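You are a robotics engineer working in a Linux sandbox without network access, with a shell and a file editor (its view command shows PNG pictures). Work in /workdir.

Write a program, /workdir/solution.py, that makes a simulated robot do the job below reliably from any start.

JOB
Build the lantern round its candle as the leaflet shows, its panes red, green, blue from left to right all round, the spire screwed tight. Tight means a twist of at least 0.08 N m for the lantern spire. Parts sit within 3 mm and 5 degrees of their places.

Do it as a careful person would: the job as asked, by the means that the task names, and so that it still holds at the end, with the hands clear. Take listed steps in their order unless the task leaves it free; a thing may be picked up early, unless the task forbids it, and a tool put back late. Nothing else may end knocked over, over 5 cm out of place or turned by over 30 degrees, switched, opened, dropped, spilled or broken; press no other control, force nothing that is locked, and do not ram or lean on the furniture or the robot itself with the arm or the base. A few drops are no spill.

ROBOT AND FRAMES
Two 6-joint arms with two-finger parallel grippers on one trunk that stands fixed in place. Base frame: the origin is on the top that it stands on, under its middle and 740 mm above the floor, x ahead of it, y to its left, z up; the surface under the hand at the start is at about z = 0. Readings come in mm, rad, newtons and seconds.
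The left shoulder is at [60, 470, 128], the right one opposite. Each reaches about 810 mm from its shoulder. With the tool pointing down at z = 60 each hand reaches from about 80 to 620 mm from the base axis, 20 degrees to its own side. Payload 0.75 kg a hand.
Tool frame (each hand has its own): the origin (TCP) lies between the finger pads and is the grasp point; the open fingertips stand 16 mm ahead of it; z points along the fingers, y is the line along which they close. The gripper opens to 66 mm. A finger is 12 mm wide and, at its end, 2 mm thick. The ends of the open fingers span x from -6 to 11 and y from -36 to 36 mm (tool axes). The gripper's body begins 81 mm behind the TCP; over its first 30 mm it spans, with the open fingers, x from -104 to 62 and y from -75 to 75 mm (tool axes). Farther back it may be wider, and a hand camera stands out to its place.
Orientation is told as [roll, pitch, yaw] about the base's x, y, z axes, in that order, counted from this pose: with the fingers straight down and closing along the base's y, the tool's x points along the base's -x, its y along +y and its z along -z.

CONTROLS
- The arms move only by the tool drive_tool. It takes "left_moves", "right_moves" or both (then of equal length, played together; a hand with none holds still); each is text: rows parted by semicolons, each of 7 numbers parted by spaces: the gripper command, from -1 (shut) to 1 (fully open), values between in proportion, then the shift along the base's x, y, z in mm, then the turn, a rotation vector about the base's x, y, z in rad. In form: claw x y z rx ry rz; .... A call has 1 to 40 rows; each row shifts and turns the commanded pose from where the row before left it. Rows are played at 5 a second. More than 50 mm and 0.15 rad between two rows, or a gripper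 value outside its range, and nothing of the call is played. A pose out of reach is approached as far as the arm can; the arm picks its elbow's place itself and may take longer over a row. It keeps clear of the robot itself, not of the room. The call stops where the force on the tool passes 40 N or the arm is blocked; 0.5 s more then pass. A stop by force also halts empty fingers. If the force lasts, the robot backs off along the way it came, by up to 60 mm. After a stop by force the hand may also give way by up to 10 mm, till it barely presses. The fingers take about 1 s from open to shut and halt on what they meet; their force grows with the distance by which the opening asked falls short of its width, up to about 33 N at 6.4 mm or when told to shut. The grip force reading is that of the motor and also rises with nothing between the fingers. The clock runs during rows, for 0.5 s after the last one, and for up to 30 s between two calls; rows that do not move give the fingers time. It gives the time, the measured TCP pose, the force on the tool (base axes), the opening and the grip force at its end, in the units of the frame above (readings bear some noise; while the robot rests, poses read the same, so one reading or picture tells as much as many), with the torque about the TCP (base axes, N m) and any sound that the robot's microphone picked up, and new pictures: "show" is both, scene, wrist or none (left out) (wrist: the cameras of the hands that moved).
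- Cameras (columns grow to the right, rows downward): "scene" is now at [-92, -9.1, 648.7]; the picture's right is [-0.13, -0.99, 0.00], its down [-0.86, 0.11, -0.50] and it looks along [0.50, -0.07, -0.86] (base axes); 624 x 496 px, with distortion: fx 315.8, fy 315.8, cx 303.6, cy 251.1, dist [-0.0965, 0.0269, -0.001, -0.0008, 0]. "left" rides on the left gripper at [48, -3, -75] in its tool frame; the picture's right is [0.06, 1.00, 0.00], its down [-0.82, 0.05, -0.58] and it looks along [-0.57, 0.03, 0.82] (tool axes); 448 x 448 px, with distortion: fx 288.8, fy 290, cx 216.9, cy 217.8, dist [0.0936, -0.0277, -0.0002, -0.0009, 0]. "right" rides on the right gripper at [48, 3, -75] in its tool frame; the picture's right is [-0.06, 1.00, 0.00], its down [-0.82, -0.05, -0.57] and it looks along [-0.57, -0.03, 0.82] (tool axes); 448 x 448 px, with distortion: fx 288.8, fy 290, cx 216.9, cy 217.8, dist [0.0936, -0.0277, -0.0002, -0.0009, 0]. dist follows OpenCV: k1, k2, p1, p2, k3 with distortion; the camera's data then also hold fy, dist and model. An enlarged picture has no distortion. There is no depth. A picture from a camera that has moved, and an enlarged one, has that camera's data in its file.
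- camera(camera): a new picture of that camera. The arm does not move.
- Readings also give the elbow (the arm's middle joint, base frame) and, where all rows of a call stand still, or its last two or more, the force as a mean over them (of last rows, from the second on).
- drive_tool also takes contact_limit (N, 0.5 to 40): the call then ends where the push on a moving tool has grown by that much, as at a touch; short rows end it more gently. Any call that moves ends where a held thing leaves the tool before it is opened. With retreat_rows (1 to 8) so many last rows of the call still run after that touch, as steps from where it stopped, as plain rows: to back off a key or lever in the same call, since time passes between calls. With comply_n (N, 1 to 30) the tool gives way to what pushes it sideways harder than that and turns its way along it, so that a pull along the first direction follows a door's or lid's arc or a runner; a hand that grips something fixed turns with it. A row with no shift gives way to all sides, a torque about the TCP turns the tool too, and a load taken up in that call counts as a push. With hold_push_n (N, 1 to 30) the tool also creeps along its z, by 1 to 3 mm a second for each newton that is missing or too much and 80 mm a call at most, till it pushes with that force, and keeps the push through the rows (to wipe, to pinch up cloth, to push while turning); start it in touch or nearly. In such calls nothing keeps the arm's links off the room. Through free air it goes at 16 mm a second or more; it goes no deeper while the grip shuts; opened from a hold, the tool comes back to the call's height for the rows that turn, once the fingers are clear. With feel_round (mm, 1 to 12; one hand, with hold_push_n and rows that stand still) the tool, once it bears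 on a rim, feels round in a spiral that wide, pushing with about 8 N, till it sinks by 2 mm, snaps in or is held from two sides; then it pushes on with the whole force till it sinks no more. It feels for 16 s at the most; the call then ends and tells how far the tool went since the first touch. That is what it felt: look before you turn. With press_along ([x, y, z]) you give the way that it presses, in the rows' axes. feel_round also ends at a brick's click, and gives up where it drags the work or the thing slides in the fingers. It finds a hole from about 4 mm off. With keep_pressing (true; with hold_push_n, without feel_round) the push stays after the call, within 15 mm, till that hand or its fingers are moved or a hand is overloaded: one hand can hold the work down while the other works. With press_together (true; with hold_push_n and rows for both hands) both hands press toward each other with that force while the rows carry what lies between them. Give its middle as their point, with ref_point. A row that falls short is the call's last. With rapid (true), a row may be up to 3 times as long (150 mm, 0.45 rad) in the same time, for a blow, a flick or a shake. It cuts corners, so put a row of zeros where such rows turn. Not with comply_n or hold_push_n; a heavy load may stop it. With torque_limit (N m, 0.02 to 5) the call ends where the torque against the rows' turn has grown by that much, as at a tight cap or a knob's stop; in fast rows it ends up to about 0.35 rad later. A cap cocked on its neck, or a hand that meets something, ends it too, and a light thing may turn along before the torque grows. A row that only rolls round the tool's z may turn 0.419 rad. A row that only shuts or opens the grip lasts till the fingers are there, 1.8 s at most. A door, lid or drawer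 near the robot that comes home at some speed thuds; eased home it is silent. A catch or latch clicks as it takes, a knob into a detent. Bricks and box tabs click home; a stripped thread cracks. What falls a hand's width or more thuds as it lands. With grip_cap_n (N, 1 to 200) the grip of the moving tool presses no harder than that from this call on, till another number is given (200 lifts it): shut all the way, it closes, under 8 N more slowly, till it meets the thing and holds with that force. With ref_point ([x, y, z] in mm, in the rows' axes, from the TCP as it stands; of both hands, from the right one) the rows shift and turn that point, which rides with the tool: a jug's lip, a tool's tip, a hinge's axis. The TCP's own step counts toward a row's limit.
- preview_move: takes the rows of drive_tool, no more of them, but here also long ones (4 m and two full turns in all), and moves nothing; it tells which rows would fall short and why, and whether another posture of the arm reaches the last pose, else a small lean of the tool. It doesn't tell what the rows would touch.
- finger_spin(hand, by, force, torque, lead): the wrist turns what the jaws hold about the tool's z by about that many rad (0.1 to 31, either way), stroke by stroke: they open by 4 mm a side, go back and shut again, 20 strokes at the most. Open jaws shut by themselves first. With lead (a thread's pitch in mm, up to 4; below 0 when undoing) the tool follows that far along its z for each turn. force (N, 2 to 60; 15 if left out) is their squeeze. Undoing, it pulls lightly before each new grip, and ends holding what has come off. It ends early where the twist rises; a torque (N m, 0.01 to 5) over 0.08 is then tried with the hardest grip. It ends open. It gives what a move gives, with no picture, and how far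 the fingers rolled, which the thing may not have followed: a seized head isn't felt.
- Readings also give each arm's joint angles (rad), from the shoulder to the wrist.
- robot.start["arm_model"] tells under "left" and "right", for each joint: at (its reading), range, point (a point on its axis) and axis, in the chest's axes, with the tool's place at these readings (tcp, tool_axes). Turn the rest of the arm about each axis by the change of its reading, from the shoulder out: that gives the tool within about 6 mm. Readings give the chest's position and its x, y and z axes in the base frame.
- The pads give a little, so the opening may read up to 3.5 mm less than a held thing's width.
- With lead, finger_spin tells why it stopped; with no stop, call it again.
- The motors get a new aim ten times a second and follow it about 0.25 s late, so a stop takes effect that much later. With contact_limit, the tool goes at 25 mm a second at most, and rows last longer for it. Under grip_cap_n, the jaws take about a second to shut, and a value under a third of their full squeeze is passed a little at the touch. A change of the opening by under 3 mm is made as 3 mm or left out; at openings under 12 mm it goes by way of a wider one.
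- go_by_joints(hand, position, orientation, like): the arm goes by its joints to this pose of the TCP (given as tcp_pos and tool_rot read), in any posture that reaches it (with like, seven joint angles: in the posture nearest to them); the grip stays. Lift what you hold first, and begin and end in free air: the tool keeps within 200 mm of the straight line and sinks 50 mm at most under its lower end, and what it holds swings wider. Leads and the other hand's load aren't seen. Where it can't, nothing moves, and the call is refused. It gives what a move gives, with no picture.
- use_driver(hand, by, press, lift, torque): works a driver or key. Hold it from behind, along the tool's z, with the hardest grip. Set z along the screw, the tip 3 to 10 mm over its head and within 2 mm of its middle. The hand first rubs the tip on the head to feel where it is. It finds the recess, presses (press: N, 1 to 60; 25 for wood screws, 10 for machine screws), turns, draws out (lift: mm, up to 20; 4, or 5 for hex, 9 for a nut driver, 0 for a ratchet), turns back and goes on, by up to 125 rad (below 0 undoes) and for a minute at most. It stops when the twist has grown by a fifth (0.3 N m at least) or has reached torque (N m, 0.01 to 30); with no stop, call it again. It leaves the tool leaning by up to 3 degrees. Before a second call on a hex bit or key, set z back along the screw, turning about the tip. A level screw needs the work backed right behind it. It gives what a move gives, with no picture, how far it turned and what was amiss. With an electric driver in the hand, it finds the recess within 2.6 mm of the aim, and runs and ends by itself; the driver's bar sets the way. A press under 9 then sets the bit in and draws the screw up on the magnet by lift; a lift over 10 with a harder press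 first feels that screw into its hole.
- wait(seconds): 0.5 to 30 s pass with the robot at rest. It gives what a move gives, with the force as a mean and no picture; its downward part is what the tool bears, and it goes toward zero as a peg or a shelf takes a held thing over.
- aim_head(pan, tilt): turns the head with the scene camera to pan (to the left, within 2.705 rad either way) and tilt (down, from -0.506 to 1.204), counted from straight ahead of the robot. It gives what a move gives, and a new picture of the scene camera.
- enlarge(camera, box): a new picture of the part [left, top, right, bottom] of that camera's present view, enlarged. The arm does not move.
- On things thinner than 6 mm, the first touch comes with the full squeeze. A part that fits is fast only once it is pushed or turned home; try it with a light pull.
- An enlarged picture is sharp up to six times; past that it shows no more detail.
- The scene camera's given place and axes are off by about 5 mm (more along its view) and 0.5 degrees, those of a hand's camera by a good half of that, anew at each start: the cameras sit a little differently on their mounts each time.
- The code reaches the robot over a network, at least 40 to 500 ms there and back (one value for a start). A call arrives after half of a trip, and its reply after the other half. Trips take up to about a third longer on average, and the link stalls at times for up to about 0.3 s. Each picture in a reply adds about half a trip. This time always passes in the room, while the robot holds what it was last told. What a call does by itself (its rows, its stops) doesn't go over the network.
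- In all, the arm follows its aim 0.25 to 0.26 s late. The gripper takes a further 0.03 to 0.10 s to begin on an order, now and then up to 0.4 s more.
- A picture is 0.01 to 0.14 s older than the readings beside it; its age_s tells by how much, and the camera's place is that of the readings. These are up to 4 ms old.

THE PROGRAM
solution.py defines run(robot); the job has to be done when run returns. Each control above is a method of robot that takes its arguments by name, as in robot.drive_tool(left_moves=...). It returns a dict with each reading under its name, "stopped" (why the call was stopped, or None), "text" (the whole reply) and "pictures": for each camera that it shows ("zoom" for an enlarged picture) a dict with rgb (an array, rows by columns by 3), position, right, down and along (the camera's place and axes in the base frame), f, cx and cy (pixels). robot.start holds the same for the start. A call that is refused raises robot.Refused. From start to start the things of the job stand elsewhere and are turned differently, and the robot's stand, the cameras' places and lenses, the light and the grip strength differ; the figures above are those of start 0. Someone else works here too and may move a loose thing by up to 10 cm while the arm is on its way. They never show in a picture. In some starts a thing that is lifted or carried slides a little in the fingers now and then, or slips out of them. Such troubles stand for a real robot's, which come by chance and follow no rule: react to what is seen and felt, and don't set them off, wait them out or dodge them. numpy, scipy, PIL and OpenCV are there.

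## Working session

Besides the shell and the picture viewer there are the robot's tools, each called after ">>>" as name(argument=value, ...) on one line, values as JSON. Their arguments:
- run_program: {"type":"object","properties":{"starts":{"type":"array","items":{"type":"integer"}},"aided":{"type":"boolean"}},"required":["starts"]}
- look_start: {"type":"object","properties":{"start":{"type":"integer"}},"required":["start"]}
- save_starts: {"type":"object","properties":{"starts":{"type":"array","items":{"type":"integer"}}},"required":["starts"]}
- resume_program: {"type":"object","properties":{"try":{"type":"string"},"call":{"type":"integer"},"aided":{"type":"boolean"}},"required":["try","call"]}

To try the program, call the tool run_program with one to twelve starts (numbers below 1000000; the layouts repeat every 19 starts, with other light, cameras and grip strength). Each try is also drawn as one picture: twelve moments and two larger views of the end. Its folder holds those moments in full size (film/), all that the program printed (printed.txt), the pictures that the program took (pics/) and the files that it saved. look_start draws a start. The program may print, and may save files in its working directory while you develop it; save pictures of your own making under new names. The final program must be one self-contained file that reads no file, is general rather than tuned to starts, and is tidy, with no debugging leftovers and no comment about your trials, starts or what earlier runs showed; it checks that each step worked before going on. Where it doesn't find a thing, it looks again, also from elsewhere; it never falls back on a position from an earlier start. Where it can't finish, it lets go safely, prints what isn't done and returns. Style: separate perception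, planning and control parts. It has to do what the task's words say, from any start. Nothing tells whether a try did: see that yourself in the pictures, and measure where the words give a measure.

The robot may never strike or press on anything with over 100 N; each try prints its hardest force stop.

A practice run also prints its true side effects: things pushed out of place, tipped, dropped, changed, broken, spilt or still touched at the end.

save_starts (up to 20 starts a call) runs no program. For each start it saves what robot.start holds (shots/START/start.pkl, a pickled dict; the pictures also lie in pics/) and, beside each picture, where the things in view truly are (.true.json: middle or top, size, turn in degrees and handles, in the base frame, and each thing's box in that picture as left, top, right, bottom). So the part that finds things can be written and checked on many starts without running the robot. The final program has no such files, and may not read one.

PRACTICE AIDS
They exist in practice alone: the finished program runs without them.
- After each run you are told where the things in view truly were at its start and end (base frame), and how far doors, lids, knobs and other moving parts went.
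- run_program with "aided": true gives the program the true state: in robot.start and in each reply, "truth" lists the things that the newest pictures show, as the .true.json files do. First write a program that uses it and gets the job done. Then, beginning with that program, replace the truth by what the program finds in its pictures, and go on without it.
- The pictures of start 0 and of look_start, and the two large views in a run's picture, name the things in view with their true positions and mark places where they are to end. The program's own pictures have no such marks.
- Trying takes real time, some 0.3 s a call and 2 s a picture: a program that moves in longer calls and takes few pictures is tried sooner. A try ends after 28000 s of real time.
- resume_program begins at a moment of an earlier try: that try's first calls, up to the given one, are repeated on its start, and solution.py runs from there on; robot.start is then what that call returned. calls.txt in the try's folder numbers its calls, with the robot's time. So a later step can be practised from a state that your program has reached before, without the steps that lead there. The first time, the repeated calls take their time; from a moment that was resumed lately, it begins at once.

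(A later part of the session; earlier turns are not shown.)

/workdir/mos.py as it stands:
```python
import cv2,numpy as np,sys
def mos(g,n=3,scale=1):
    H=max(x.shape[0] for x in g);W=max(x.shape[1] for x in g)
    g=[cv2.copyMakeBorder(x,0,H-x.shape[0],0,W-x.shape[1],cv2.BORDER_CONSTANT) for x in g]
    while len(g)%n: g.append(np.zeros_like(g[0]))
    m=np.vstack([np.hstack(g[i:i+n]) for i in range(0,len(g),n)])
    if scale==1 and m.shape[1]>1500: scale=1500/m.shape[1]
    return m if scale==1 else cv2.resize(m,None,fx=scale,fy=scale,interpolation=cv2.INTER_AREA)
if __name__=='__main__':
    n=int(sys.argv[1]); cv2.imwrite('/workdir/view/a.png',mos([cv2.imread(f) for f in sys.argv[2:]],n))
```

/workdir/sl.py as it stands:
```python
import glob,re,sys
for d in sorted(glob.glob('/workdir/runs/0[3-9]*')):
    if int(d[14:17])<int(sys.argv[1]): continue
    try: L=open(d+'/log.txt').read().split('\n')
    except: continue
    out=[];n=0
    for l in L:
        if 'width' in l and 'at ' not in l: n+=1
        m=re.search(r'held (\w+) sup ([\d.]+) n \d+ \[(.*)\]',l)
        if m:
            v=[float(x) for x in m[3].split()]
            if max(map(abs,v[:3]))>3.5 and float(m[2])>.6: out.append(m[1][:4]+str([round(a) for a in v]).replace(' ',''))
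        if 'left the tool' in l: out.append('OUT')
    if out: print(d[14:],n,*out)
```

>>> run_program(starts=[65,66,67,68,69,70,71,72,73,74,75,77])

```text
start 65: the program ran to its end; ended at 771 s after 414 calls; force stops 0; side effects: none; picture: runs/041_start65/film.png
truly, at the start (base frame, mm): lantern foot middle [229.0, -106.0, 17.0], turned 112.0 degrees; candle stub middle [209.0, 39.0, 30.0], turned 158.0 degrees; lantern post middle [283.0, 164.0, 66.0], turned 35.0 degrees; lantern post middle [317.0, 115.0, 66.0], turned 35.0 degrees; lantern post middle [352.0, 66.0, 66.0], turned 35.0 degrees; lantern post middle [332.0, 199.0, 66.0], turned 35.0 degrees; lantern post middle [366.0, 150.0, 66.0], turned 35.0 degrees; lantern post middle [401.0, 101.0, 66.0], turned 35.0 degrees; red pane middle [210.0, -432.0, 57.0], turned -72.0 degrees; green pane middle [302.0, -489.0, 57.0], turned -72.0 degrees; blue pane middle [186.0, -354.0, 57.0], turned -72.0 degrees; red pane middle [252.0, -333.0, 57.0], turned -72.0 degrees; green pane middle [235.0, -511.0, 57.0], turned -72.0 degrees; blue pane middle [277.0, -411.0, 57.0], turned -72.0 degrees; lantern roof middle [504.0, -311.0, 40.0], turned 40.0 degrees; lantern spire middle [163.0, 88.0, 14.0], turned 93.0 degrees
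truly, at the end (base frame, mm): lantern foot middle [183.0, -27.0, 17.0], turned 120.0 degrees; lantern post middle [131.0, -57.0, 73.0], turned 89.0 degrees; lantern post middle [235.0, -57.0, 73.0], turned -150.0 degrees; lantern post middle [183.0, -87.0, 73.0], turned 29.0 degrees; lantern post middle [183.0, 33.0, 73.0], turned 89.0 degrees; lantern post middle [131.0, 3.0, 73.0], turned 29.0 degrees; green pane middle [208.0, -72.0, 80.0], turned 30.0 degrees; red pane middle [156.0, -72.0, 80.0], turned -31.0 degrees; blue pane middle [131.0, -27.0, 80.0], turned 89.0 degrees; lantern roof middle [182.0, -28.0, 160.0], turned 58.0 degrees; lantern spire middle [182.0, -28.0, 212.0], turned -61.0 degrees; pane block middle [243.0, -422.0, 14.0], turned -72.0 degrees
The lantern is built.

start 66: the program ran to its end; ended at 888 s after 435 calls; force stops 0; side effects: none; picture: runs/041_start66/film.png
truly, at the start (base frame, mm): lantern foot middle [322.0, 57.0, 17.0], turned -174.0 degrees; candle stub middle [89.0, 75.0, 30.0], turned -100.0 degrees; lantern post middle [192.0, 336.0, 66.0], turned 31.0 degrees; lantern post middle [222.0, 285.0, 66.0], turned 31.0 degrees; lantern post middle [253.0, 233.0, 66.0], turned 31.0 degrees; lantern post middle [244.0, 367.0, 66.0], turned 31.0 degrees; lantern post middle [274.0, 315.0, 66.0], turned 31.0 degrees; lantern post middle [305.0, 264.0, 66.0], turned 31.0 degrees; red pane middle [188.0, -206.0, 57.0], turned -89.0 degrees; green pane middle [260.0, -287.0, 57.0], turned -89.0 degrees; blue pane middle [186.0, -124.0, 57.0], turned -89.0 degrees; red pane middle [256.0, -123.0, 57.0], turned -89.0 degrees; green pane middle [190.0, -288.0, 57.0], turned -89.0 degrees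; blue pane middle [258.0, -205.0, 57.0], turned -89.0 degrees; lantern roof middle [411.0, -207.0, 40.0], turned 68.0 degrees; lantern spire middle [97.0, 268.0, 14.0], turned 161.0 degrees
truly, at the end (base frame, mm): lantern foot middle [169.0, 27.0, 17.0], turned -163.0 degrees; lantern post middle [210.0, 71.0, 73.0], turned 47.0 degrees; lantern post middle [128.0, -16.0, 73.0], turned -13.0 degrees; lantern post middle [152.0, 84.0, 73.0], turned -13.0 degrees; lantern post middle [111.0, 41.0, 73.0], turned 47.0 degrees; red pane middle [119.0, 12.0, 80.0], turned -73.0 degrees; green pane middle [181.0, 77.0, 80.0], turned 167.0 degrees; blue pane middle [132.0, 63.0, 80.0], turned -134.0 degrees; lantern roof middle [169.0, 27.0, 160.0], turned 136.0 degrees; lantern spire middle [169.0, 27.0, 212.0], turned -17.0 degrees; post block middle [248.0, 300.0, 13.0], turned -59.0 degrees; pane block middle [222.0, -206.0, 14.0], turned -89.0 degrees
The lantern is built.

start 67: the program ran to its end; ended at 849 s after 411 calls; force stops 0; side effects: none; picture: runs/041_start67/film.png
truly, at the start (base frame, mm): lantern foot middle [319.0, 73.0, 17.0], turned -167.0 degrees; candle stub middle [133.0, 41.0, 30.0], turned -108.0 degrees; lantern post middle [342.0, 390.0, 66.0], turned -3.0 degrees; lantern post middle [339.0, 330.0, 66.0], turned -3.0 degrees; lantern post middle [336.0, 270.0, 66.0], turned -3.0 degrees; lantern post middle [402.0, 387.0, 66.0], turned -3.0 degrees; lantern post middle [399.0, 327.0, 66.0], turned -3.0 degrees; lantern post middle [396.0, 267.0, 66.0], turned -3.0 degrees; red pane middle [219.0, -202.0, 57.0], turned -98.0 degrees; green pane middle [277.0, -293.0, 57.0], turned -98.0 degrees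; blue pane middle [231.0, -121.0, 57.0], turned -98.0 degrees; red pane middle [300.0, -131.0, 57.0], turned -98.0 degrees; green pane middle [208.0, -283.0, 57.0], turned -98.0 degrees; blue pane middle [289.0, -212.0, 57.0], turned -98.0 degrees; lantern roof middle [453.0, -244.0, 40.0], turned -129.0 degrees; lantern spire middle [247.0, 439.0, 14.0], turned 148.0 degrees
truly, at the end (base frame, mm): lantern foot middle [180.0, 33.0, 17.0], turned -166.0 degrees; lantern post middle [122.0, 51.0, 73.0], turned -77.0 degrees; lantern post middle [136.0, -7.0, 73.0], turned -137.0 degrees; lantern post middle [193.0, -25.0, 73.0], turned -77.0 degrees; lantern post middle [166.0, 92.0, 73.0], turned -137.0 degrees; lantern post middle [223.0, 74.0, 73.0], turned 43.0 degrees; lantern post middle [237.0, 16.0, 73.0], turned -17.0 degrees; green pane middle [195.0, 83.0, 80.0], turned 163.0 degrees; red pane middle [129.0, 22.0, 80.0], turned -77.0 degrees; blue pane middle [144.0, 71.0, 80.0], turned -137.0 degrees; lantern roof middle [180.0, 34.0, 160.0], turned -49.0 degrees; lantern spire middle [180.0, 34.0, 212.0], turned 136.0 degrees; post block middle [369.0, 328.0, 13.0], turned -93.0 degrees; pane block middle [252.0, -207.0, 14.0], turned -98.0 degrees
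The lantern is built.

start 68: the program ran to its end; ended at 889 s after 438 calls; force stops 0; side effects: none; picture: runs/041_start68/film.png
truly, at the start (base frame, mm): lantern foot middle [195.0, -107.0, 17.0], turned -5.0 degrees; candle stub middle [348.0, 356.0, 30.0], turned -104.0 degrees; lantern post middle [348.0, 149.0, 66.0], turned 6.0 degrees; lantern post middle [353.0, 89.0, 66.0], turned 6.0 degrees; lantern post middle [359.0, 29.0, 66.0], turned 6.0 degrees; lantern post middle [407.0, 155.0, 66.0], turned 6.0 degrees; lantern post middle [413.0, 95.0, 66.0], turned 6.0 degrees; lantern post middle [419.0, 35.0, 66.0], turned 6.0 degrees; red pane middle [297.0, -398.0, 57.0], turned -88.0 degrees; green pane middle [370.0, -477.0, 57.0], turned -88.0 degrees; blue pane middle [294.0, -316.0, 57.0], turned -88.0 degrees; red pane middle [364.0, -313.0, 57.0], turned -88.0 degrees; green pane middle [300.0, -479.0, 57.0], turned -88.0 degrees; blue pane middle [367.0, -395.0, 57.0], turned -88.0 degrees; lantern roof middle [522.0, -295.0, 40.0], turned -152.0 degrees; lantern spire middle [193.0, 103.0, 14.0], turned -53.0 degrees
truly, at the end (base frame, mm): lantern foot middle [180.0, -35.0, 17.0], turned -12.0 degrees; candle stub middle [180.0, -35.0, 46.0], turned -86.0 degrees; lantern post middle [225.0, -75.0, 73.0], turned -162.0 degrees; lantern post middle [167.0, -93.0, 73.0], turned 17.0 degrees; lantern post middle [136.0, 5.0, 73.0], turned -102.0 degrees; lantern post middle [123.0, -53.0, 73.0], turned -43.0 degrees; green pane middle [196.0, -84.0, 80.0], turned 18.0 degrees; red pane middle [145.0, -73.0, 80.0], turned -42.0 degrees; blue pane middle [130.0, -24.0, 80.0], turned 78.0 degrees; lantern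 roof middle [180.0, -34.0, 160.0], turned -134.0 degrees; lantern spire middle [180.0, -34.0, 212.0], turned -71.0 degrees; pane block middle [331.0, -396.0, 14.0], turned -88.0 degrees
The lantern is built.

start 69: the program ran to its end; ended at 580 s after 287 calls; force stops 0; side effects: none; picture: runs/041_start69/film.png
truly, at the start (base frame, mm): lantern foot middle [165.0, 101.0, 17.0], turned -20.0 degrees; candle stub middle [334.0, 156.0, 30.0], turned -86.0 degrees; lantern post middle [388.0, 477.0, 66.0], turned -31.0 degrees; lantern post middle [357.0, 425.0, 66.0], turned -31.0 degrees; lantern post middle [327.0, 373.0, 66.0], turned -31.0 degrees; lantern post middle [439.0, 446.0, 66.0], turned -31.0 degrees; lantern post middle [409.0, 394.0, 66.0], turned -31.0 degrees; lantern post middle [378.0, 343.0, 66.0], turned -31.0 degrees; red pane middle [234.0, -148.0, 57.0], turned -103.0 degrees; green pane middle [284.0, -243.0, 57.0], turned -103.0 degrees; blue pane middle [252.0, -68.0, 57.0], turned -103.0 degrees; red pane middle [320.0, -83.0, 57.0], turned -103.0 degrees; green pane middle [216.0, -228.0, 57.0], turned -103.0 degrees; blue pane middle [302.0, -163.0, 57.0], turned -103.0 degrees; lantern roof middle [489.0, -120.0, 40.0], turned -96.0 degrees; lantern spire middle [23.0, 184.0, 14.0], turned 90.0 degrees
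truly, at the end (base frame, mm): lantern foot middle [170.0, 62.0, 17.0], turned -20.0 degrees; candle stub middle [171.0, 62.0, 46.0], turned -76.0 degrees; lantern post middle [191.0, 119.0, 73.0], turned -169.0 degrees; lantern post middle [230.0, 73.0, 73.0], turned -109.0 degrees; lantern post middle [210.0, 17.0, 73.0], turned -50.0 degrees; lantern post middle [132.0, 108.0, 73.0], turned -110.0 degrees; lantern post middle [111.0, 52.0, 73.0], turned -50.0 degrees; lantern post middle [151.0, 6.0, 73.0], turned -110.0 degrees; red pane middle [234.0, -149.0, 57.0], turned 77.0 degrees; green pane middle [284.0, -243.0, 57.0], turned -103.0 degrees; blue pane middle [252.0, -68.0, 57.0], turned -103.0 degrees; red pane middle [320.0, -83.0, 57.0], turned -103.0 degrees; green pane middle [216.0, -228.0, 57.0], turned -103.0 degrees; blue pane middle [302.0, -163.0, 57.0], turned -103.0 degrees; lantern roof middle [489.0, -120.0, 40.0], turned -96.0 degrees; lantern spire middle [23.0, 184.0, 14.0], turned 90.0 degrees
Trouble: the leaflet is not where it was.
Trouble: the leaflet is not where it was.
Trouble: the foot is not where it was.
Trouble: the foot is not where it was.
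Trouble: the foot is not where it was.
Trouble: the foot is not where it was.
Trouble: the foot is not where it was.
Trouble: the foot is not where it was.
Trouble: the foot is not where it was.
Not done: slide in pane 1 (red); slide in pane 2 (green); slide in pane 3 (blue); slide in pane 4 (red); slide in pane 5 (green); slide in pane 6 (blue); put the roof on; screw the spire tight; centre the roof

start 70: the program ran to its end; ended at 803 s after 432 calls; force stops 0; side effects: none; picture: runs/041_start70/film.png
truly, at the start (base frame, mm): lantern foot middle [348.0, 86.0, 17.0], turned -11.0 degrees; candle stub middle [293.0, -136.0, 30.0], turned 27.0 degrees; lantern post middle [348.0, 358.0, 66.0], turned 20.0 degrees; lantern post middle [368.0, 302.0, 66.0], turned 20.0 degrees; lantern post middle [388.0, 245.0, 66.0], turned 20.0 degrees; lantern post middle [405.0, 378.0, 66.0], turned 20.0 degrees; lantern post middle [425.0, 322.0, 66.0], turned 20.0 degrees; lantern post middle [445.0, 265.0, 66.0], turned 20.0 degrees; red pane middle [128.0, -215.0, 57.0], turned -107.0 degrees; green pane middle [172.0, -314.0, 57.0], turned -107.0 degrees; blue pane middle [152.0, -137.0, 57.0], turned -107.0 degrees; red pane middle [219.0, -157.0, 57.0], turned -107.0 degrees; green pane middle [105.0, -294.0, 57.0], turned -107.0 degrees; blue pane middle [195.0, -236.0, 57.0], turned -107.0 degrees; lantern roof middle [446.0, -282.0, 40.0], turned -1.0 degrees; lantern spire middle [198.0, 142.0, 14.0], turned 146.0 degrees
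truly, at the end (base frame, mm): lantern foot middle [192.0, 6.0, 17.0], turned 0.0 degrees; lantern post middle [244.0, 35.0, 73.0], turned 29.0 degrees; lantern post middle [244.0, -24.0, 73.0], turned -151.0 degrees; lantern post middle [191.0, -54.0, 73.0], turned -91.0 degrees; lantern post middle [192.0, 65.0, 73.0], turned -31.0 degrees; lantern post middle [140.0, 36.0, 73.0], turned -91.0 degrees; lantern post middle [139.0, -24.0, 73.0], turned -31.0 degrees; red pane middle [218.0, 50.0, 80.0], turned 149.0 degrees; green pane middle [167.0, 51.0, 80.0], turned -151.0 degrees; red pane middle [165.0, -39.0, 80.0], turned -31.0 degrees; blue pane middle [140.0, 7.0, 80.0], turned -91.0 degrees; lantern roof middle [192.0, 5.0, 160.0], turned 57.0 degrees; lantern spire middle [192.0, 5.0, 212.0], turned -8.0 degrees; post block middle [396.0, 312.0, 13.0], turned -71.0 degrees; pane block middle [161.0, -225.0, 14.0], turned -107.0 degrees
Trouble: the foot is not where it was.
The lantern is built.

start 71: the program ran to its end; ended at 924 s after 421 calls; force stops 0; side effects: none; picture: runs/041_start71/film.png
truly, at the start (base frame, mm): lantern foot middle [338.0, -69.0, 17.0], turned 4.0 degrees; candle stub middle [42.0, 247.0, 30.0], turned -95.0 degrees; lantern post middle [261.0, 337.0, 66.0], turned -13.0 degrees; lantern post middle [247.0, 278.0, 66.0], turned -13.0 degrees; lantern post middle [234.0, 220.0, 66.0], turned -13.0 degrees; lantern post middle [319.0, 323.0, 66.0], turned -13.0 degrees; lantern post middle [306.0, 265.0, 66.0], turned -13.0 degrees; lantern post middle [292.0, 206.0, 66.0], turned -13.0 degrees; red pane middle [193.0, -353.0, 57.0], turned -87.0 degrees; green pane middle [267.0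, -431.0, 57.0], turned -87.0 degrees; blue pane middle [188.0, -271.0, 57.0], turned -87.0 degrees; red pane middle [258.0, -267.0, 57.0], turned -87.0 degrees; green pane middle [197.0, -435.0, 57.0], turned -87.0 degrees; blue pane middle [262.0, -349.0, 57.0], turned -87.0 degrees; lantern roof middle [536.0, -287.0, 40.0], turned 109.0 degrees; lantern spire middle [97.0, 205.0, 14.0], turned -169.0 degrees
truly, at the end (base frame, mm): lantern foot middle [193.0, -33.0, 17.0], turned 13.0 degrees; lantern post middle [136.0, -15.0, 73.0], turned -78.0 degrees; lantern post middle [149.0, -74.0, 73.0], turned -138.0 degrees; lantern post middle [206.0, -91.0, 73.0], turned -78.0 degrees; lantern post middle [180.0, 26.0, 73.0], turned -138.0 degrees; lantern post middle [250.0, -50.0, 73.0], turned -137.0 degrees; green pane middle [177.0, -82.0, 80.0], turned -17.0 degrees; blue pane middle [228.0, -71.0, 80.0], turned -137.0 degrees; red pane middle [143.0, -44.0, 80.0], turned -78.0 degrees; blue pane middle [158.0, 5.0, 80.0], turned -137.0 degrees; lantern roof middle [193.0, -33.0, 160.0], turned 131.0 degrees; lantern spire middle [193.0, -33.0, 212.0], turned -164.0 degrees; pane block middle [230.0, -351.0, 14.0], turned -87.0 degrees; post block middle [277.0, 272.0, 13.0], turned -103.0 degrees
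Trouble: the post sticks.
The lantern is built.

start 72: the program ran to its end; ended at 942 s after 436 calls; force stops 0; side effects: none; picture: runs/041_start72/film.png
truly, at the start (base frame, mm): lantern foot middle [274.0, 0.0, 17.0], turned -162.0 degrees; candle stub middle [128.0, 60.0, 30.0], turned 133.0 degrees; lantern post middle [328.0, 274.0, 66.0], turned 4.0 degrees; lantern post middle [332.0, 215.0, 66.0], turned 4.0 degrees; lantern post middle [336.0, 155.0, 66.0], turned 4.0 degrees; lantern post middle [388.0, 279.0, 66.0], turned 4.0 degrees; lantern post middle [392.0, 219.0, 66.0], turned 4.0 degrees; lantern post middle [396.0, 159.0, 66.0], turned 4.0 degrees; red pane middle [176.0, -300.0, 57.0], turned -75.0 degrees; green pane middle [264.0, -362.0, 57.0], turned -75.0 degrees; blue pane middle [156.0, -220.0, 57.0], turned -75.0 degrees; red pane middle [223.0, -203.0, 57.0], turned -75.0 degrees; green pane middle [197.0, -379.0, 57.0], turned -75.0 degrees; blue pane middle [244.0, -282.0, 57.0], turned -75.0 degrees; lantern roof middle [425.0, -296.0, 40.0], turned -51.0 degrees; lantern spire middle [170.0, 273.0, 14.0], turned 18.0 degrees
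truly, at the end (base frame, mm): lantern foot middle [183.0, -22.0, 17.0], turned -160.0 degrees; lantern post middle [222.0, 23.0, 73.0], turned 49.0 degrees; lantern post middle [242.0, -33.0, 73.0], turned -131.0 degrees; lantern post middle [203.0, -79.0, 73.0], turned -71.0 degrees; lantern post middle [163.0, 34.0, 73.0], turned -11.0 degrees; lantern post middle [124.0, -11.0, 73.0], turned -71.0 degrees; lantern post middle [145.0, -68.0, 73.0], turned -131.0 degrees; green pane middle [173.0, -73.0, 80.0], turned -11.0 degrees; blue pane middle [222.0, -56.0, 80.0], turned -131.0 degrees; red pane middle [134.0, -39.0, 80.0], turned -71.0 degrees; blue pane middle [144.0, 11.0, 80.0], turned -131.0 degrees; lantern roof middle [183.0, -23.0, 160.0], turned -43.0 degrees; lantern spire middle [183.0, -23.0, 212.0], turned 169.0 degrees; pane block middle [207.0, -292.0, 14.0], turned -75.0 degrees; post block middle [362.0, 217.0, 13.0], turned -86.0 degrees
Trouble: the foot is not where it was.
The lantern is built.

start 73: the program ran to its end; ended at 811 s after 440 calls; force stops 0; side effects: none; picture: runs/041_start73/film.png
truly, at the start (base frame, mm): lantern foot middle [325.0, 91.0, 17.0], turned -123.0 degrees; candle stub middle [164.0, 47.0, 30.0], turned 72.0 degrees; lantern post middle [324.0, 424.0, 66.0], turned 32.0 degrees; lantern post middle [356.0, 373.0, 66.0], turned 32.0 degrees; lantern post middle [388.0, 322.0, 66.0], turned 32.0 degrees; lantern post middle [375.0, 455.0, 66.0], turned 32.0 degrees; lantern post middle [407.0, 405.0, 66.0], turned 32.0 degrees; lantern post middle [438.0, 354.0, 66.0], turned 32.0 degrees; red pane middle [223.0, -267.0, 57.0], turned -61.0 degrees; green pane middle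 [324.0, -306.0, 57.0], turned -61.0 degrees; blue pane middle [184.0, -195.0, 57.0], turned -61.0 degrees; red pane middle [245.0, -162.0, 57.0], turned -61.0 degrees; green pane middle [263.0, -339.0, 57.0], turned -61.0 degrees; blue pane middle [285.0, -234.0, 57.0], turned -61.0 degrees; lantern roof middle [513.0, -175.0, 40.0], turned -62.0 degrees; lantern spire middle [123.0, 246.0, 14.0], turned 41.0 degrees
truly, at the end (base frame, mm): lantern foot middle [191.0, -20.0, 17.0], turned -112.0 degrees; lantern post middle [246.0, -43.0, 73.0], turned -143.0 degrees; lantern post middle [199.0, -80.0, 73.0], turned -82.0 degrees; lantern post middle [182.0, 39.0, 73.0], turned -23.0 degrees; lantern post middle [135.0, 2.0, 73.0], turned 37.0 degrees; lantern post middle [143.0, -57.0, 73.0], turned -142.0 degrees; green pane middle [171.0, -69.0, 80.0], turned -22.0 degrees; blue pane middle [222.0, -62.0, 80.0], turned 37.0 degrees; red pane middle [139.0, -27.0, 80.0], turned 98.0 degrees; blue pane middle [159.0, 20.0, 80.0], turned -142.0 degrees; lantern roof middle [191.0, -20.0, 160.0], turned -54.0 degrees; lantern spire middle [191.0, -20.0, 212.0], turned 156.0 degrees; post block middle [381.0, 389.0, 13.0], turned -58.0 degrees; pane block middle [253.0, -251.0, 14.0], turned -61.0 degrees
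The lantern is built.

start 74: the program ran to its end; ended at 185 s after 47 calls; force stops 0; side effects: none; picture: runs/041_start74/film.png
truly, at the start (base frame, mm): lantern foot middle [243.0, 145.0, 17.0], turned 19.0 degrees; candle stub middle [297.0, -16.0, 30.0], turned 4.0 degrees; lantern post middle [339.0, 490.0, 66.0], turned 11.0 degrees; lantern post middle [351.0, 431.0, 66.0], turned 11.0 degrees; lantern post middle [362.0, 372.0, 66.0], turned 11.0 degrees; lantern post middle [398.0, 502.0, 66.0], turned 11.0 degrees; lantern post middle [410.0, 443.0, 66.0], turned 11.0 degrees; lantern post middle [421.0, 384.0, 66.0], turned 11.0 degrees; red pane middle [198.0, -218.0, 57.0], turned -93.0 degrees; green pane middle [264.0, -303.0, 57.0], turned -93.0 degrees; blue pane middle [202.0, -136.0, 57.0], turned -93.0 degrees; red pane middle [272.0, -139.0, 57.0], turned -93.0 degrees; green pane middle [194.0, -300.0, 57.0], turned -93.0 degrees; blue pane middle [268.0, -221.0, 57.0], turned -93.0 degrees; lantern roof middle [415.0, -216.0, 40.0], turned -37.0 degrees; lantern spire middle [92.0, 263.0, 14.0], turned 3.0 degrees
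truly, at the end (base frame, mm): lantern foot middle [243.0, 145.0, 17.0], turned 19.0 degrees; candle stub middle [297.0, -16.0, 30.0], turned 4.0 degrees; lantern post middle [339.0, 490.0, 66.0], turned 11.0 degrees; lantern post middle [351.0, 431.0, 66.0], turned 11.0 degrees; lantern post middle [362.0, 372.0, 66.0], turned 11.0 degrees; lantern post middle [398.0, 502.0, 66.0], turned 11.0 degrees; lantern post middle [410.0, 443.0, 66.0], turned 11.0 degrees; lantern post middle [421.0, 384.0, 66.0], turned 11.0 degrees; red pane middle [198.0, -218.0, 57.0], turned -93.0 degrees; green pane middle [264.0, -303.0, 57.0], turned -93.0 degrees; blue pane middle [202.0, -136.0, 57.0], turned -93.0 degrees; red pane middle [272.0, -139.0, 57.0], turned -93.0 degrees; green pane middle [194.0, -300.0, 57.0], turned -93.0 degrees; blue pane middle [268.0, -221.0, 57.0], turned -93.0 degrees; lantern roof middle [415.0, -216.0, 40.0], turned -37.0 degrees; lantern spire middle [92.0, 263.0, 14.0], turned 3.0 degrees
Trouble: the left arm has no grasp for the spire.
Trouble: the left arm has no grasp for the spire.
Trouble: the left arm has no grasp for the spire.
Trouble: the left arm has no grasp for the spire.
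Trouble: the left arm has no grasp for the spire.
Trouble: the left arm has no grasp for the spire.
Trouble: the left arm has no grasp for the spire.
Not done: bring the foot within reach of both hands; set the candle in its cup; set post 1 in its socket; set post 2 in its socket; set post 3 in its socket; set post 4 in its socket; set post 5 in its socket; set post 6 in its socket; slide in pane 1 (red); slide in pane 2 (green); slide in pane 3 (blue); slide in pane 4 (red); slide in pane 5 (green); slide in pane 6 (blue); put the roof on; screw the spire tight; centre the roof

start 75: the program ran to its end; ended at 789 s after 402 calls; force stops 0; side effects: none; picture: runs/041_start75/film.png
truly, at the start (base frame, mm): lantern foot middle [324.0, 76.0, 17.0], turned -106.0 degrees; candle stub middle [99.0, 285.0, 30.0], turned 98.0 degrees; lantern post middle [347.0, 453.0, 66.0], turned 15.0 degrees; lantern post middle [362.0, 395.0, 66.0], turned 15.0 degrees; lantern post middle [377.0, 337.0, 66.0], turned 15.0 degrees; lantern post middle [405.0, 469.0, 66.0], turned 15.0 degrees; lantern post middle [420.0, 410.0, 66.0], turned 15.0 degrees; lantern post middle [435.0, 352.0, 66.0], turned 15.0 degrees; red pane middle [227.0, -214.0, 57.0], turned -98.0 degrees; green pane middle [284.0, -305.0, 57.0], turned -98.0 degrees; blue pane middle [239.0, -133.0, 57.0], turned -98.0 degrees; red pane middle [308.0, -143.0, 57.0], turned -98.0 degrees; green pane middle [215.0, -295.0, 57.0], turned -98.0 degrees; blue pane middle [296.0, -224.0, 57.0], turned -98.0 degrees; lantern roof middle [545.0, -31.0, 40.0], turned 46.0 degrees; lantern spire middle [32.0, 262.0, 14.0], turned -170.0 degrees
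truly, at the end (base frame, mm): lantern foot middle [175.0, 6.0, 17.0], turned -96.0 degrees; lantern post middle [210.0, 55.0, 73.0], turned 54.0 degrees; lantern post middle [140.0, -42.0, 73.0], turned -125.0 degrees; lantern post middle [199.0, -48.0, 73.0], turned -67.0 degrees; lantern post middle [150.0, 61.0, 73.0], turned -126.0 degrees; lantern post middle [115.0, 13.0, 73.0], turned -66.0 degrees; lantern post middle [235.0, 0.0, 73.0], turned 114.0 degrees; green pane middle [180.0, 58.0, 80.0], turned 175.0 degrees; red pane middle [127.0, -14.0, 80.0], turned -66.0 degrees; blue pane middle [133.0, 37.0, 80.0], turned -126.0 degrees; lantern roof middle [175.0, 6.0, 160.0], turned 84.0 degrees; lantern spire middle [175.0, 6.0, 212.0], turned 142.0 degrees; post block middle [391.0, 403.0, 13.0], turned -75.0 degrees; pane block middle [260.0, -219.0, 14.0], turned -98.0 degrees; leaflet middle [585.0, 338.0, 133.0], turned -89.0 degrees
The lantern is built.

start 77: the program ran to its end; ended at 845 s after 425 calls; force stops 0; side effects: none; picture: runs/041_start77/film.png
truly, at the start (base frame, mm): lantern foot middle [226.0, -33.0, 17.0], turned -172.0 degrees; candle stub middle [368.0, 191.0, 30.0], turned -87.0 degrees; lantern post middle [225.0, 326.0, 66.0], turned -5.0 degrees; lantern post middle [219.0, 266.0, 66.0], turned -5.0 degrees; lantern post middle [214.0, 207.0, 66.0], turned -5.0 degrees; lantern post middle [284.0, 321.0, 66.0], turned -5.0 degrees; lantern post middle [279.0, 261.0, 66.0], turned -5.0 degrees; lantern post middle [274.0, 201.0, 66.0], turned -5.0 degrees; red pane middle [179.0, -326.0, 57.0], turned -77.0 degrees; green pane middle [266.0, -390.0, 57.0], turned -77.0 degrees;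 blue pane middle [162.0, -246.0, 57.0], turned -77.0 degrees; red pane middle [230.0, -230.0, 57.0], turned -77.0 degrees; green pane middle [197.0, -406.0, 57.0], turned -77.0 degrees; blue pane middle [248.0, -310.0, 57.0], turned -77.0 degrees; lantern roof middle [469.0, -254.0, 40.0], turned -32.0 degrees; lantern spire middle [90.0, 40.0, 14.0], turned 2.0 degrees
truly, at the end (base frame, mm): lantern foot middle [199.0, -29.0, 17.0], turned -169.0 degrees; candle stub middle [199.0, -29.0, 46.0], turned -106.0 degrees; lantern post middle [143.0, -9.0, 73.0], turned -79.0 degrees; lantern post middle [154.0, -68.0, 73.0], turned -19.0 degrees; lantern post middle [210.0, -87.0, 73.0], turned -79.0 degrees; lantern post middle [188.0, 30.0, 73.0], turned -20.0 degrees; lantern post middle [255.0, -48.0, 73.0], turned -139.0 degrees; green pane middle [182.0, -78.0, 80.0], turned -19.0 degrees; blue pane middle [233.0, -68.0, 80.0], turned -140.0 degrees; red pane middle [148.0, -38.0, 80.0], turned -79.0 degrees; blue pane middle [166.0, 10.0, 80.0], turned -139.0 degrees; lantern roof middle [199.0, -29.0, 160.0], turned -53.0 degrees; lantern spire middle [199.0, -29.0, 212.0], turned -58.0 degrees; pane block middle [212.0, -318.0, 14.0], turned -78.0 degrees; post block middle [249.0, 264.0, 13.0], turned -95.0 degrees
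The lantern is built.
```

```bash
cd /workdir; python sl.py 41; for s in 69 74; do python lg.py 41 $s | grep -v ': p$' | cut -c1-260 | head -12; done; for s in 70 71 72; do grep -B7 -A1 TROUBLE runs/041_start$s/log.txt | cut -c1-150; done; grep -h -E "leaflet|from" runs/041_start69/log.txt | cut -c1-140| head -22;  grep -h -E "from|lay out|site|found spire" runs/041_start74/log.txt | cut -c1-140| head -5
```

```text
041_start65 18 pane[-1,0,-5,0,0,0]
041_start66 18 pane[1,-1,-6,-3,-1,-1] pane[0,-1,6,2,1,0] pane[-1,3,-6,-2,0,0] pane[1,-2,6,3,0,-1] pane[1,5,-7,3,-1,0]
041_start67 18 roof[-1,-2,-5,-1,0,1]
041_start68 18 pane[-7,6,0,-1,-1,0] pane[6,2,1,0,0,0] pane[-1,-4,-2,-1,0,0] pane[-11,-4,2,-4,11,0]
041_start69 9 post[0,-2,-31,0,0,0] pane[0,0,-4,0,0,0]
041_start70 18 post[4,-2,-29,0,0,0]
041_start71 17 post[3,-5,-26,-2,-2,0] pane[1,-2,-6,0,0,0]
041_start73 18 pane[4,3,0,0,0,0] pane[-1,-1,-4,-1,2,0] pane[-10,5,1,5,10,0]
041_start77 18 pane[4,-2,2,-1,-2,0] pane[-16,6,1,5,13,1] pane[13,-4,3,-4,-13,0]
##### 041_start69
0s c0 find the parts: <<c14 TROUBLE the leaflet is not where it was>>
25s c16 find the parts: <<c26 TROUBLE the leaflet is not where it was>>
41s c28 find the parts:
84s c49 bring the foot within reach of both hands: cal1.21
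336s c177 set post 6: #59:held post 0.93[0, -2, -31, 0, 0, 0] p
370s c194 pane 1 (red): cal0.92 #65:foot 0.00 <<c220 TROUBLE the foot is not where it was>> #66:search foot 0 0.93 [0.76
445s c225 pane 1 (red): #68:foot 0.00 <<c229 TROUBLE the foot is not where it was>> #69:search foot 0 0.93 [0.76
466s c234 pane 1 (red): #71:foot 0.00 <<c238 TROUBLE the foot is not where it was>> #72:search foot 0 0.93 [0.75
486s c243 pane 1 (red): #74:foot 0.00 <<c247 TROUBLE the foot is not where it was>> #75:search foot 0 0.92 [0.76
506s c252 pane 1 (red): #77:foot 0.00 <<c256 TROUBLE the foot is not where it was>> #78:search foot 0 0.93 [0.75
526s c261 pane 1 (red): #80:foot 0.00 <<c265 TROUBLE the foot is not where it was>> #81:search foot 0 0.93 [0.76
##### 041_start74
0s c0 find the parts:
42s c19 bring the foot within reach of both hands: cal0.91 <<c33 TROUBLE the left arm has no grasp for the spire>>
94s c35 bring the foot within reach of both hands: <<c35 TROUBLE the left arm has no grasp for the spire>>
110s c37 bring the foot within reach of both hands: <<c37 TROUBLE the left arm has no grasp for the spire>>
125s c39 bring the foot within reach of both hands: <<c39 TROUBLE the left arm has no grasp for the spire>>
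140s c41 bring the foot within reach of both hands: <<c41 TROUBLE the left arm has no grasp for the spire>>
155s c43 bring the foot within reach of both hands: <<c43 TROUBLE the left arm has no grasp for the spire>>
169s c45 bring the foot within reach of both hands: <<c45 TROUBLE the left arm has no grasp for the spire>>
  54.6 c23   fingers 1.00 [-0.31  1.35 -1.45]
  54.6 c24   calibration [0.95]
  59.9 c27   calibration [0.95 0.91]
  67.7 c30   calibration [0.95 0.91 0.91]
  77.6 c33   calibration [0.95 0.91 0.91 0.98]
  77.6 c33 calibrated left [  2.61  -0.52   0.95   8.84 -34.46   6.67] misfit 1.32
  85.8 c36 [8] foot sup 0.16 n 91 [-3.94 -6.13  0.25  0.31 -0.58  2.59]
  85.8 c36 TROUBLE the foot is not where it was
  85.8 c36   from sight < spot < take < slide_foot < prepare_site
 239.5 c102 [21] held post sup 0.95 n 211 [ 0.74 -0.91  1.95  0.1  -0.84 -0.29]
 239.5 c103 [22] foot sup 0.95 n 549 [ 0.71 -0.51  0.54 -0.02 -0.39  0.37]
 244.2 c104   over [ 0.11  0.42 25.44]
 246.5 c105   lower 9.00 [ 0.42  1.16 12.37] [-0.5  0.9  4.9]
 246.5 c106 [23] held post sup 0.91 n 186 [-0.32  0.38 -0.06  0.46  0.3   0.25]
 246.5 c106   seen [ 0.45  0.87 12.32]
 249.5 c107   lower -1.00 [ 1.9   2.9  11.93] [ 1.5 -7.5  5.9]
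 249.5 c107 TROUBLE the post sticks
 249.5 c107   from insert < fit < fit_post < <lambda>
 120.2 c46 width 20.60
 125.9 c50 [15] held candle sup 0.94 n 167 [-1.46 -0.27  1.79  0.66  1.32  0.04]
 129.5 c51   down [-0.16  0.86  0.27  0.01 -0.04 -0.11] [ 0.4  4.9 11.4]
 133.0 c54 [16] candle sup 0.95 n 213 [ 0.08 -0.42  0.13 -0.15  0.11 -0.  ]
 141.1 c57 [17] foot sup 0.88 n 529 [ 0.2  -0.81  1.01 -0.22 -0.   -0.06]
 144.5 c58 at foot [-0.18 -0.37 12.64 -0.6  -0.21 -0.92] tilt 0.84
 146.3 c59 width 0.00
 146.3 c59 TROUBLE the foot is not where it was
 146.3 c59   from check_hold < take < slide_foot < prepare_site
  11.6 c6 [1] search leaflet 0 0.46 [0.33 0.66 0.35 0.46] sup 0.46 n 109 
  11.6 c7 [2] search leaflet 1 0.39 [0.33 0.66 0.35 0.46] sup 0.43 n 99 
  11.6 c8 [3] search leaflet 2 0.20 [0.33 0.66 0.35 0.46] sup 0.45 n 42 
  16.6 c10 [4] search leaflet 0 0.52 [0.61] sup 0.52 n 124 
  19.7 c12 [5] search leaflet 0 0.51 [0.26 0.75 0.34 0.15] sup 0.51 n 83 
  19.7 c13 [6] search leaflet 1 0.19 [0.26 0.75 0.34 0.15] sup 0.21 n 38 
  19.7 c14 [7] search leaflet 2 0.19 [0.26 0.75 0.34 0.15] sup 0.34 n 79 
  19.7 c14 TROUBLE the leaflet is not where it was
  19.7 c14   from survey
  27.0 c18 [8] search leaflet 0 0.48 [0.44 0.66 0.44 0.11 0.59] sup 0.48 n 114 
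  27.0 c19 [9] search leaflet 1 0.44 [0.44 0.66 0.44 0.11 0.59] sup 0.44 n 104 
  27.0 c20 [10] search leaflet 2 0.29 [0.44 0.66 0.44 0.11 0.59] sup 0.46 n 43 
  32.3 c22 [11] search leaflet 0 0.50 [0.62] sup 0.50 n 119 
  35.2 c24 [12] search leaflet 0 0.48 [0.23 0.72 0.36 0.16] sup 0.48 n 80 
  35.2 c25 [13] search leaflet 1 0.24 [0.23 0.72 0.36 0.16] sup 0.27 n 49 
  35.2 c26 [14] search leaflet 2 0.18 [0.23 0.72 0.36 0.16] sup 0.32 n 75 
  35.2 c26 TROUBLE the leaflet is not where it was
  35.2 c26   from survey
  42.1 c30 [15] search leaflet 0 0.49 [0.38 0.64 0.31 0.5 ] sup 0.49 n 116 
  42.1 c31 [16] search leaflet 1 0.39 [0.38 0.64 0.31 0.5 ] sup 0.42 n 96 
  42.1 c32 [17] search leaflet 2 0.21 [0.38 0.64 0.31 0.5 ] sup 0.24 n 47 
  47.1 c34 [18] search leaflet 0 0.52 [0.63] sup 0.52 n 123 
  34.6 c17 found spire [295.53 153.28  10.88] 117.03 
  41.6 c19 site [165.  10.   0.] foot [239.7  143.13  16.5 ]
  75.1 c33 lay out 36 [array([395., 165.]), array([380., 210.]), array([395.,  90.])]
  75.1 c33   from take < lay_out < stand < prepare_site
  94.5 c35 site [165.  10.   0.] foot [245.35 140.93  16.5 ]
```

```bash
cd /workdir; cat ov.py; grep -E "held pane|lower|seen" runs/041_start77/log.txt | grep -B3 -A6 -E "\[-1[0-9]" | cut -c1-130; grep -E "search spire" runs/041_start74/log.txt | cut -c1-120;  grep -B8 -m1 "foot sup 0.00" runs/041_start69/log.txt | cut -c1-130
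```

```text
"""ov.py run start n n n ... : mosaic of overlays"""
import sys,glob,cv2
from mos import mos
d=glob.glob(f'/workdir/runs/{int(sys.argv[1]):03d}_start{sys.argv[2]}')[0]
g=[cv2.imread(f'{d}/ov/{int(n):03d}.jpg') for n in sys.argv[3:]]
cv2.imwrite('/workdir/view/a.png',mos(g,min(len(g),4 if len(g)>6 or len(g)==4 else 3)))
 558.4 c273   lower 3.00 [-0.72 -0.25  2.39] [0.4 0.7 3. ]
 580.2 c285 [72] held pane sup 0.89 n 231 [ 3.97 -2.26  2.01 -0.96 -1.56 -0.39]
 585.9 c288   lower 86.00 [ 0.57  2.74 88.78] [ 2.9  3.6 12.2]
 585.9 c289 [74] held pane sup 0.79 n 104 [-16.2    5.57   0.58   4.6   13.4    0.6 ]
 585.9 c289   seen [-16.76   2.85  89.34]
 591.6 c293 [75] held pane sup 0.93 n 124 [ 1.44 -0.01  0.54  0.15 -0.7  -0.14]
 598.2 c297   lower 86.00 [-0.07  2.4  87.98] [-1.2  6.6 12.8]
 598.2 c298 [77] held pane sup 0.93 n 203 [ 13.01  -3.87   3.33  -3.95 -12.97  -0.37]
 598.2 c298   seen [13.15  3.01 91.34]
 603.5 c302 [78] held pane sup 0.97 n 245 [ 0.49 -0.57  0.03 -0.51 -0.55  0.04]
 609.3 c305   lower 86.00 [-0.12 -0.47 86.09] [0.2 0.9 2.9]
  34.6 c17 [6] search spire 0 0.62 [0.65 0.64 0.72 0.84 0.99] sup 0.62 n 67 
 398.7 c207   calibration [0.85 0.9  0.92]
 410.0 c210   calibration [0.85 0.9  0.92 0.9 ]
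 410.0 c210 calibrated right [ -8.57   3.74 -11.17  52.88  -1.83  15.19] misfit 0.92
 418.0 c213 [63] pane rack sup 0.85 n 645 [1.63 6.84 0.8  1.24 1.67 1.35]
 421.5 c214 at pane [ 1.83 -0.87 -1.42 -0.23 -0.06 -0.21] tilt 33.80
 423.3 c215 width 51.00
 434.9 c219 [64] held pane sup 0.96 n 201 [ 0.84  0.47  1.15 -0.15 -0.09  0.18]
 434.9 c219   colour red [0.94 0.   0.  ]
 434.9 c220 [65] foot sup 0.00 n 0 [0. 0. 0. 0. 0. 0.]
```

```bash
cd /workdir; python - <<'E'
import cv2
from mos import mos
g=[cv2.imread(f'runs/041_start{s}/ov/{n:03d}.jpg') for s,n in((69,1),(69,4),(69,64),(69,65),(74,6),(77,72),(77,74),(77,75))]
cv2.imwrite('view/a.png',mos(g,4))
E
```

```text
(no output)
```

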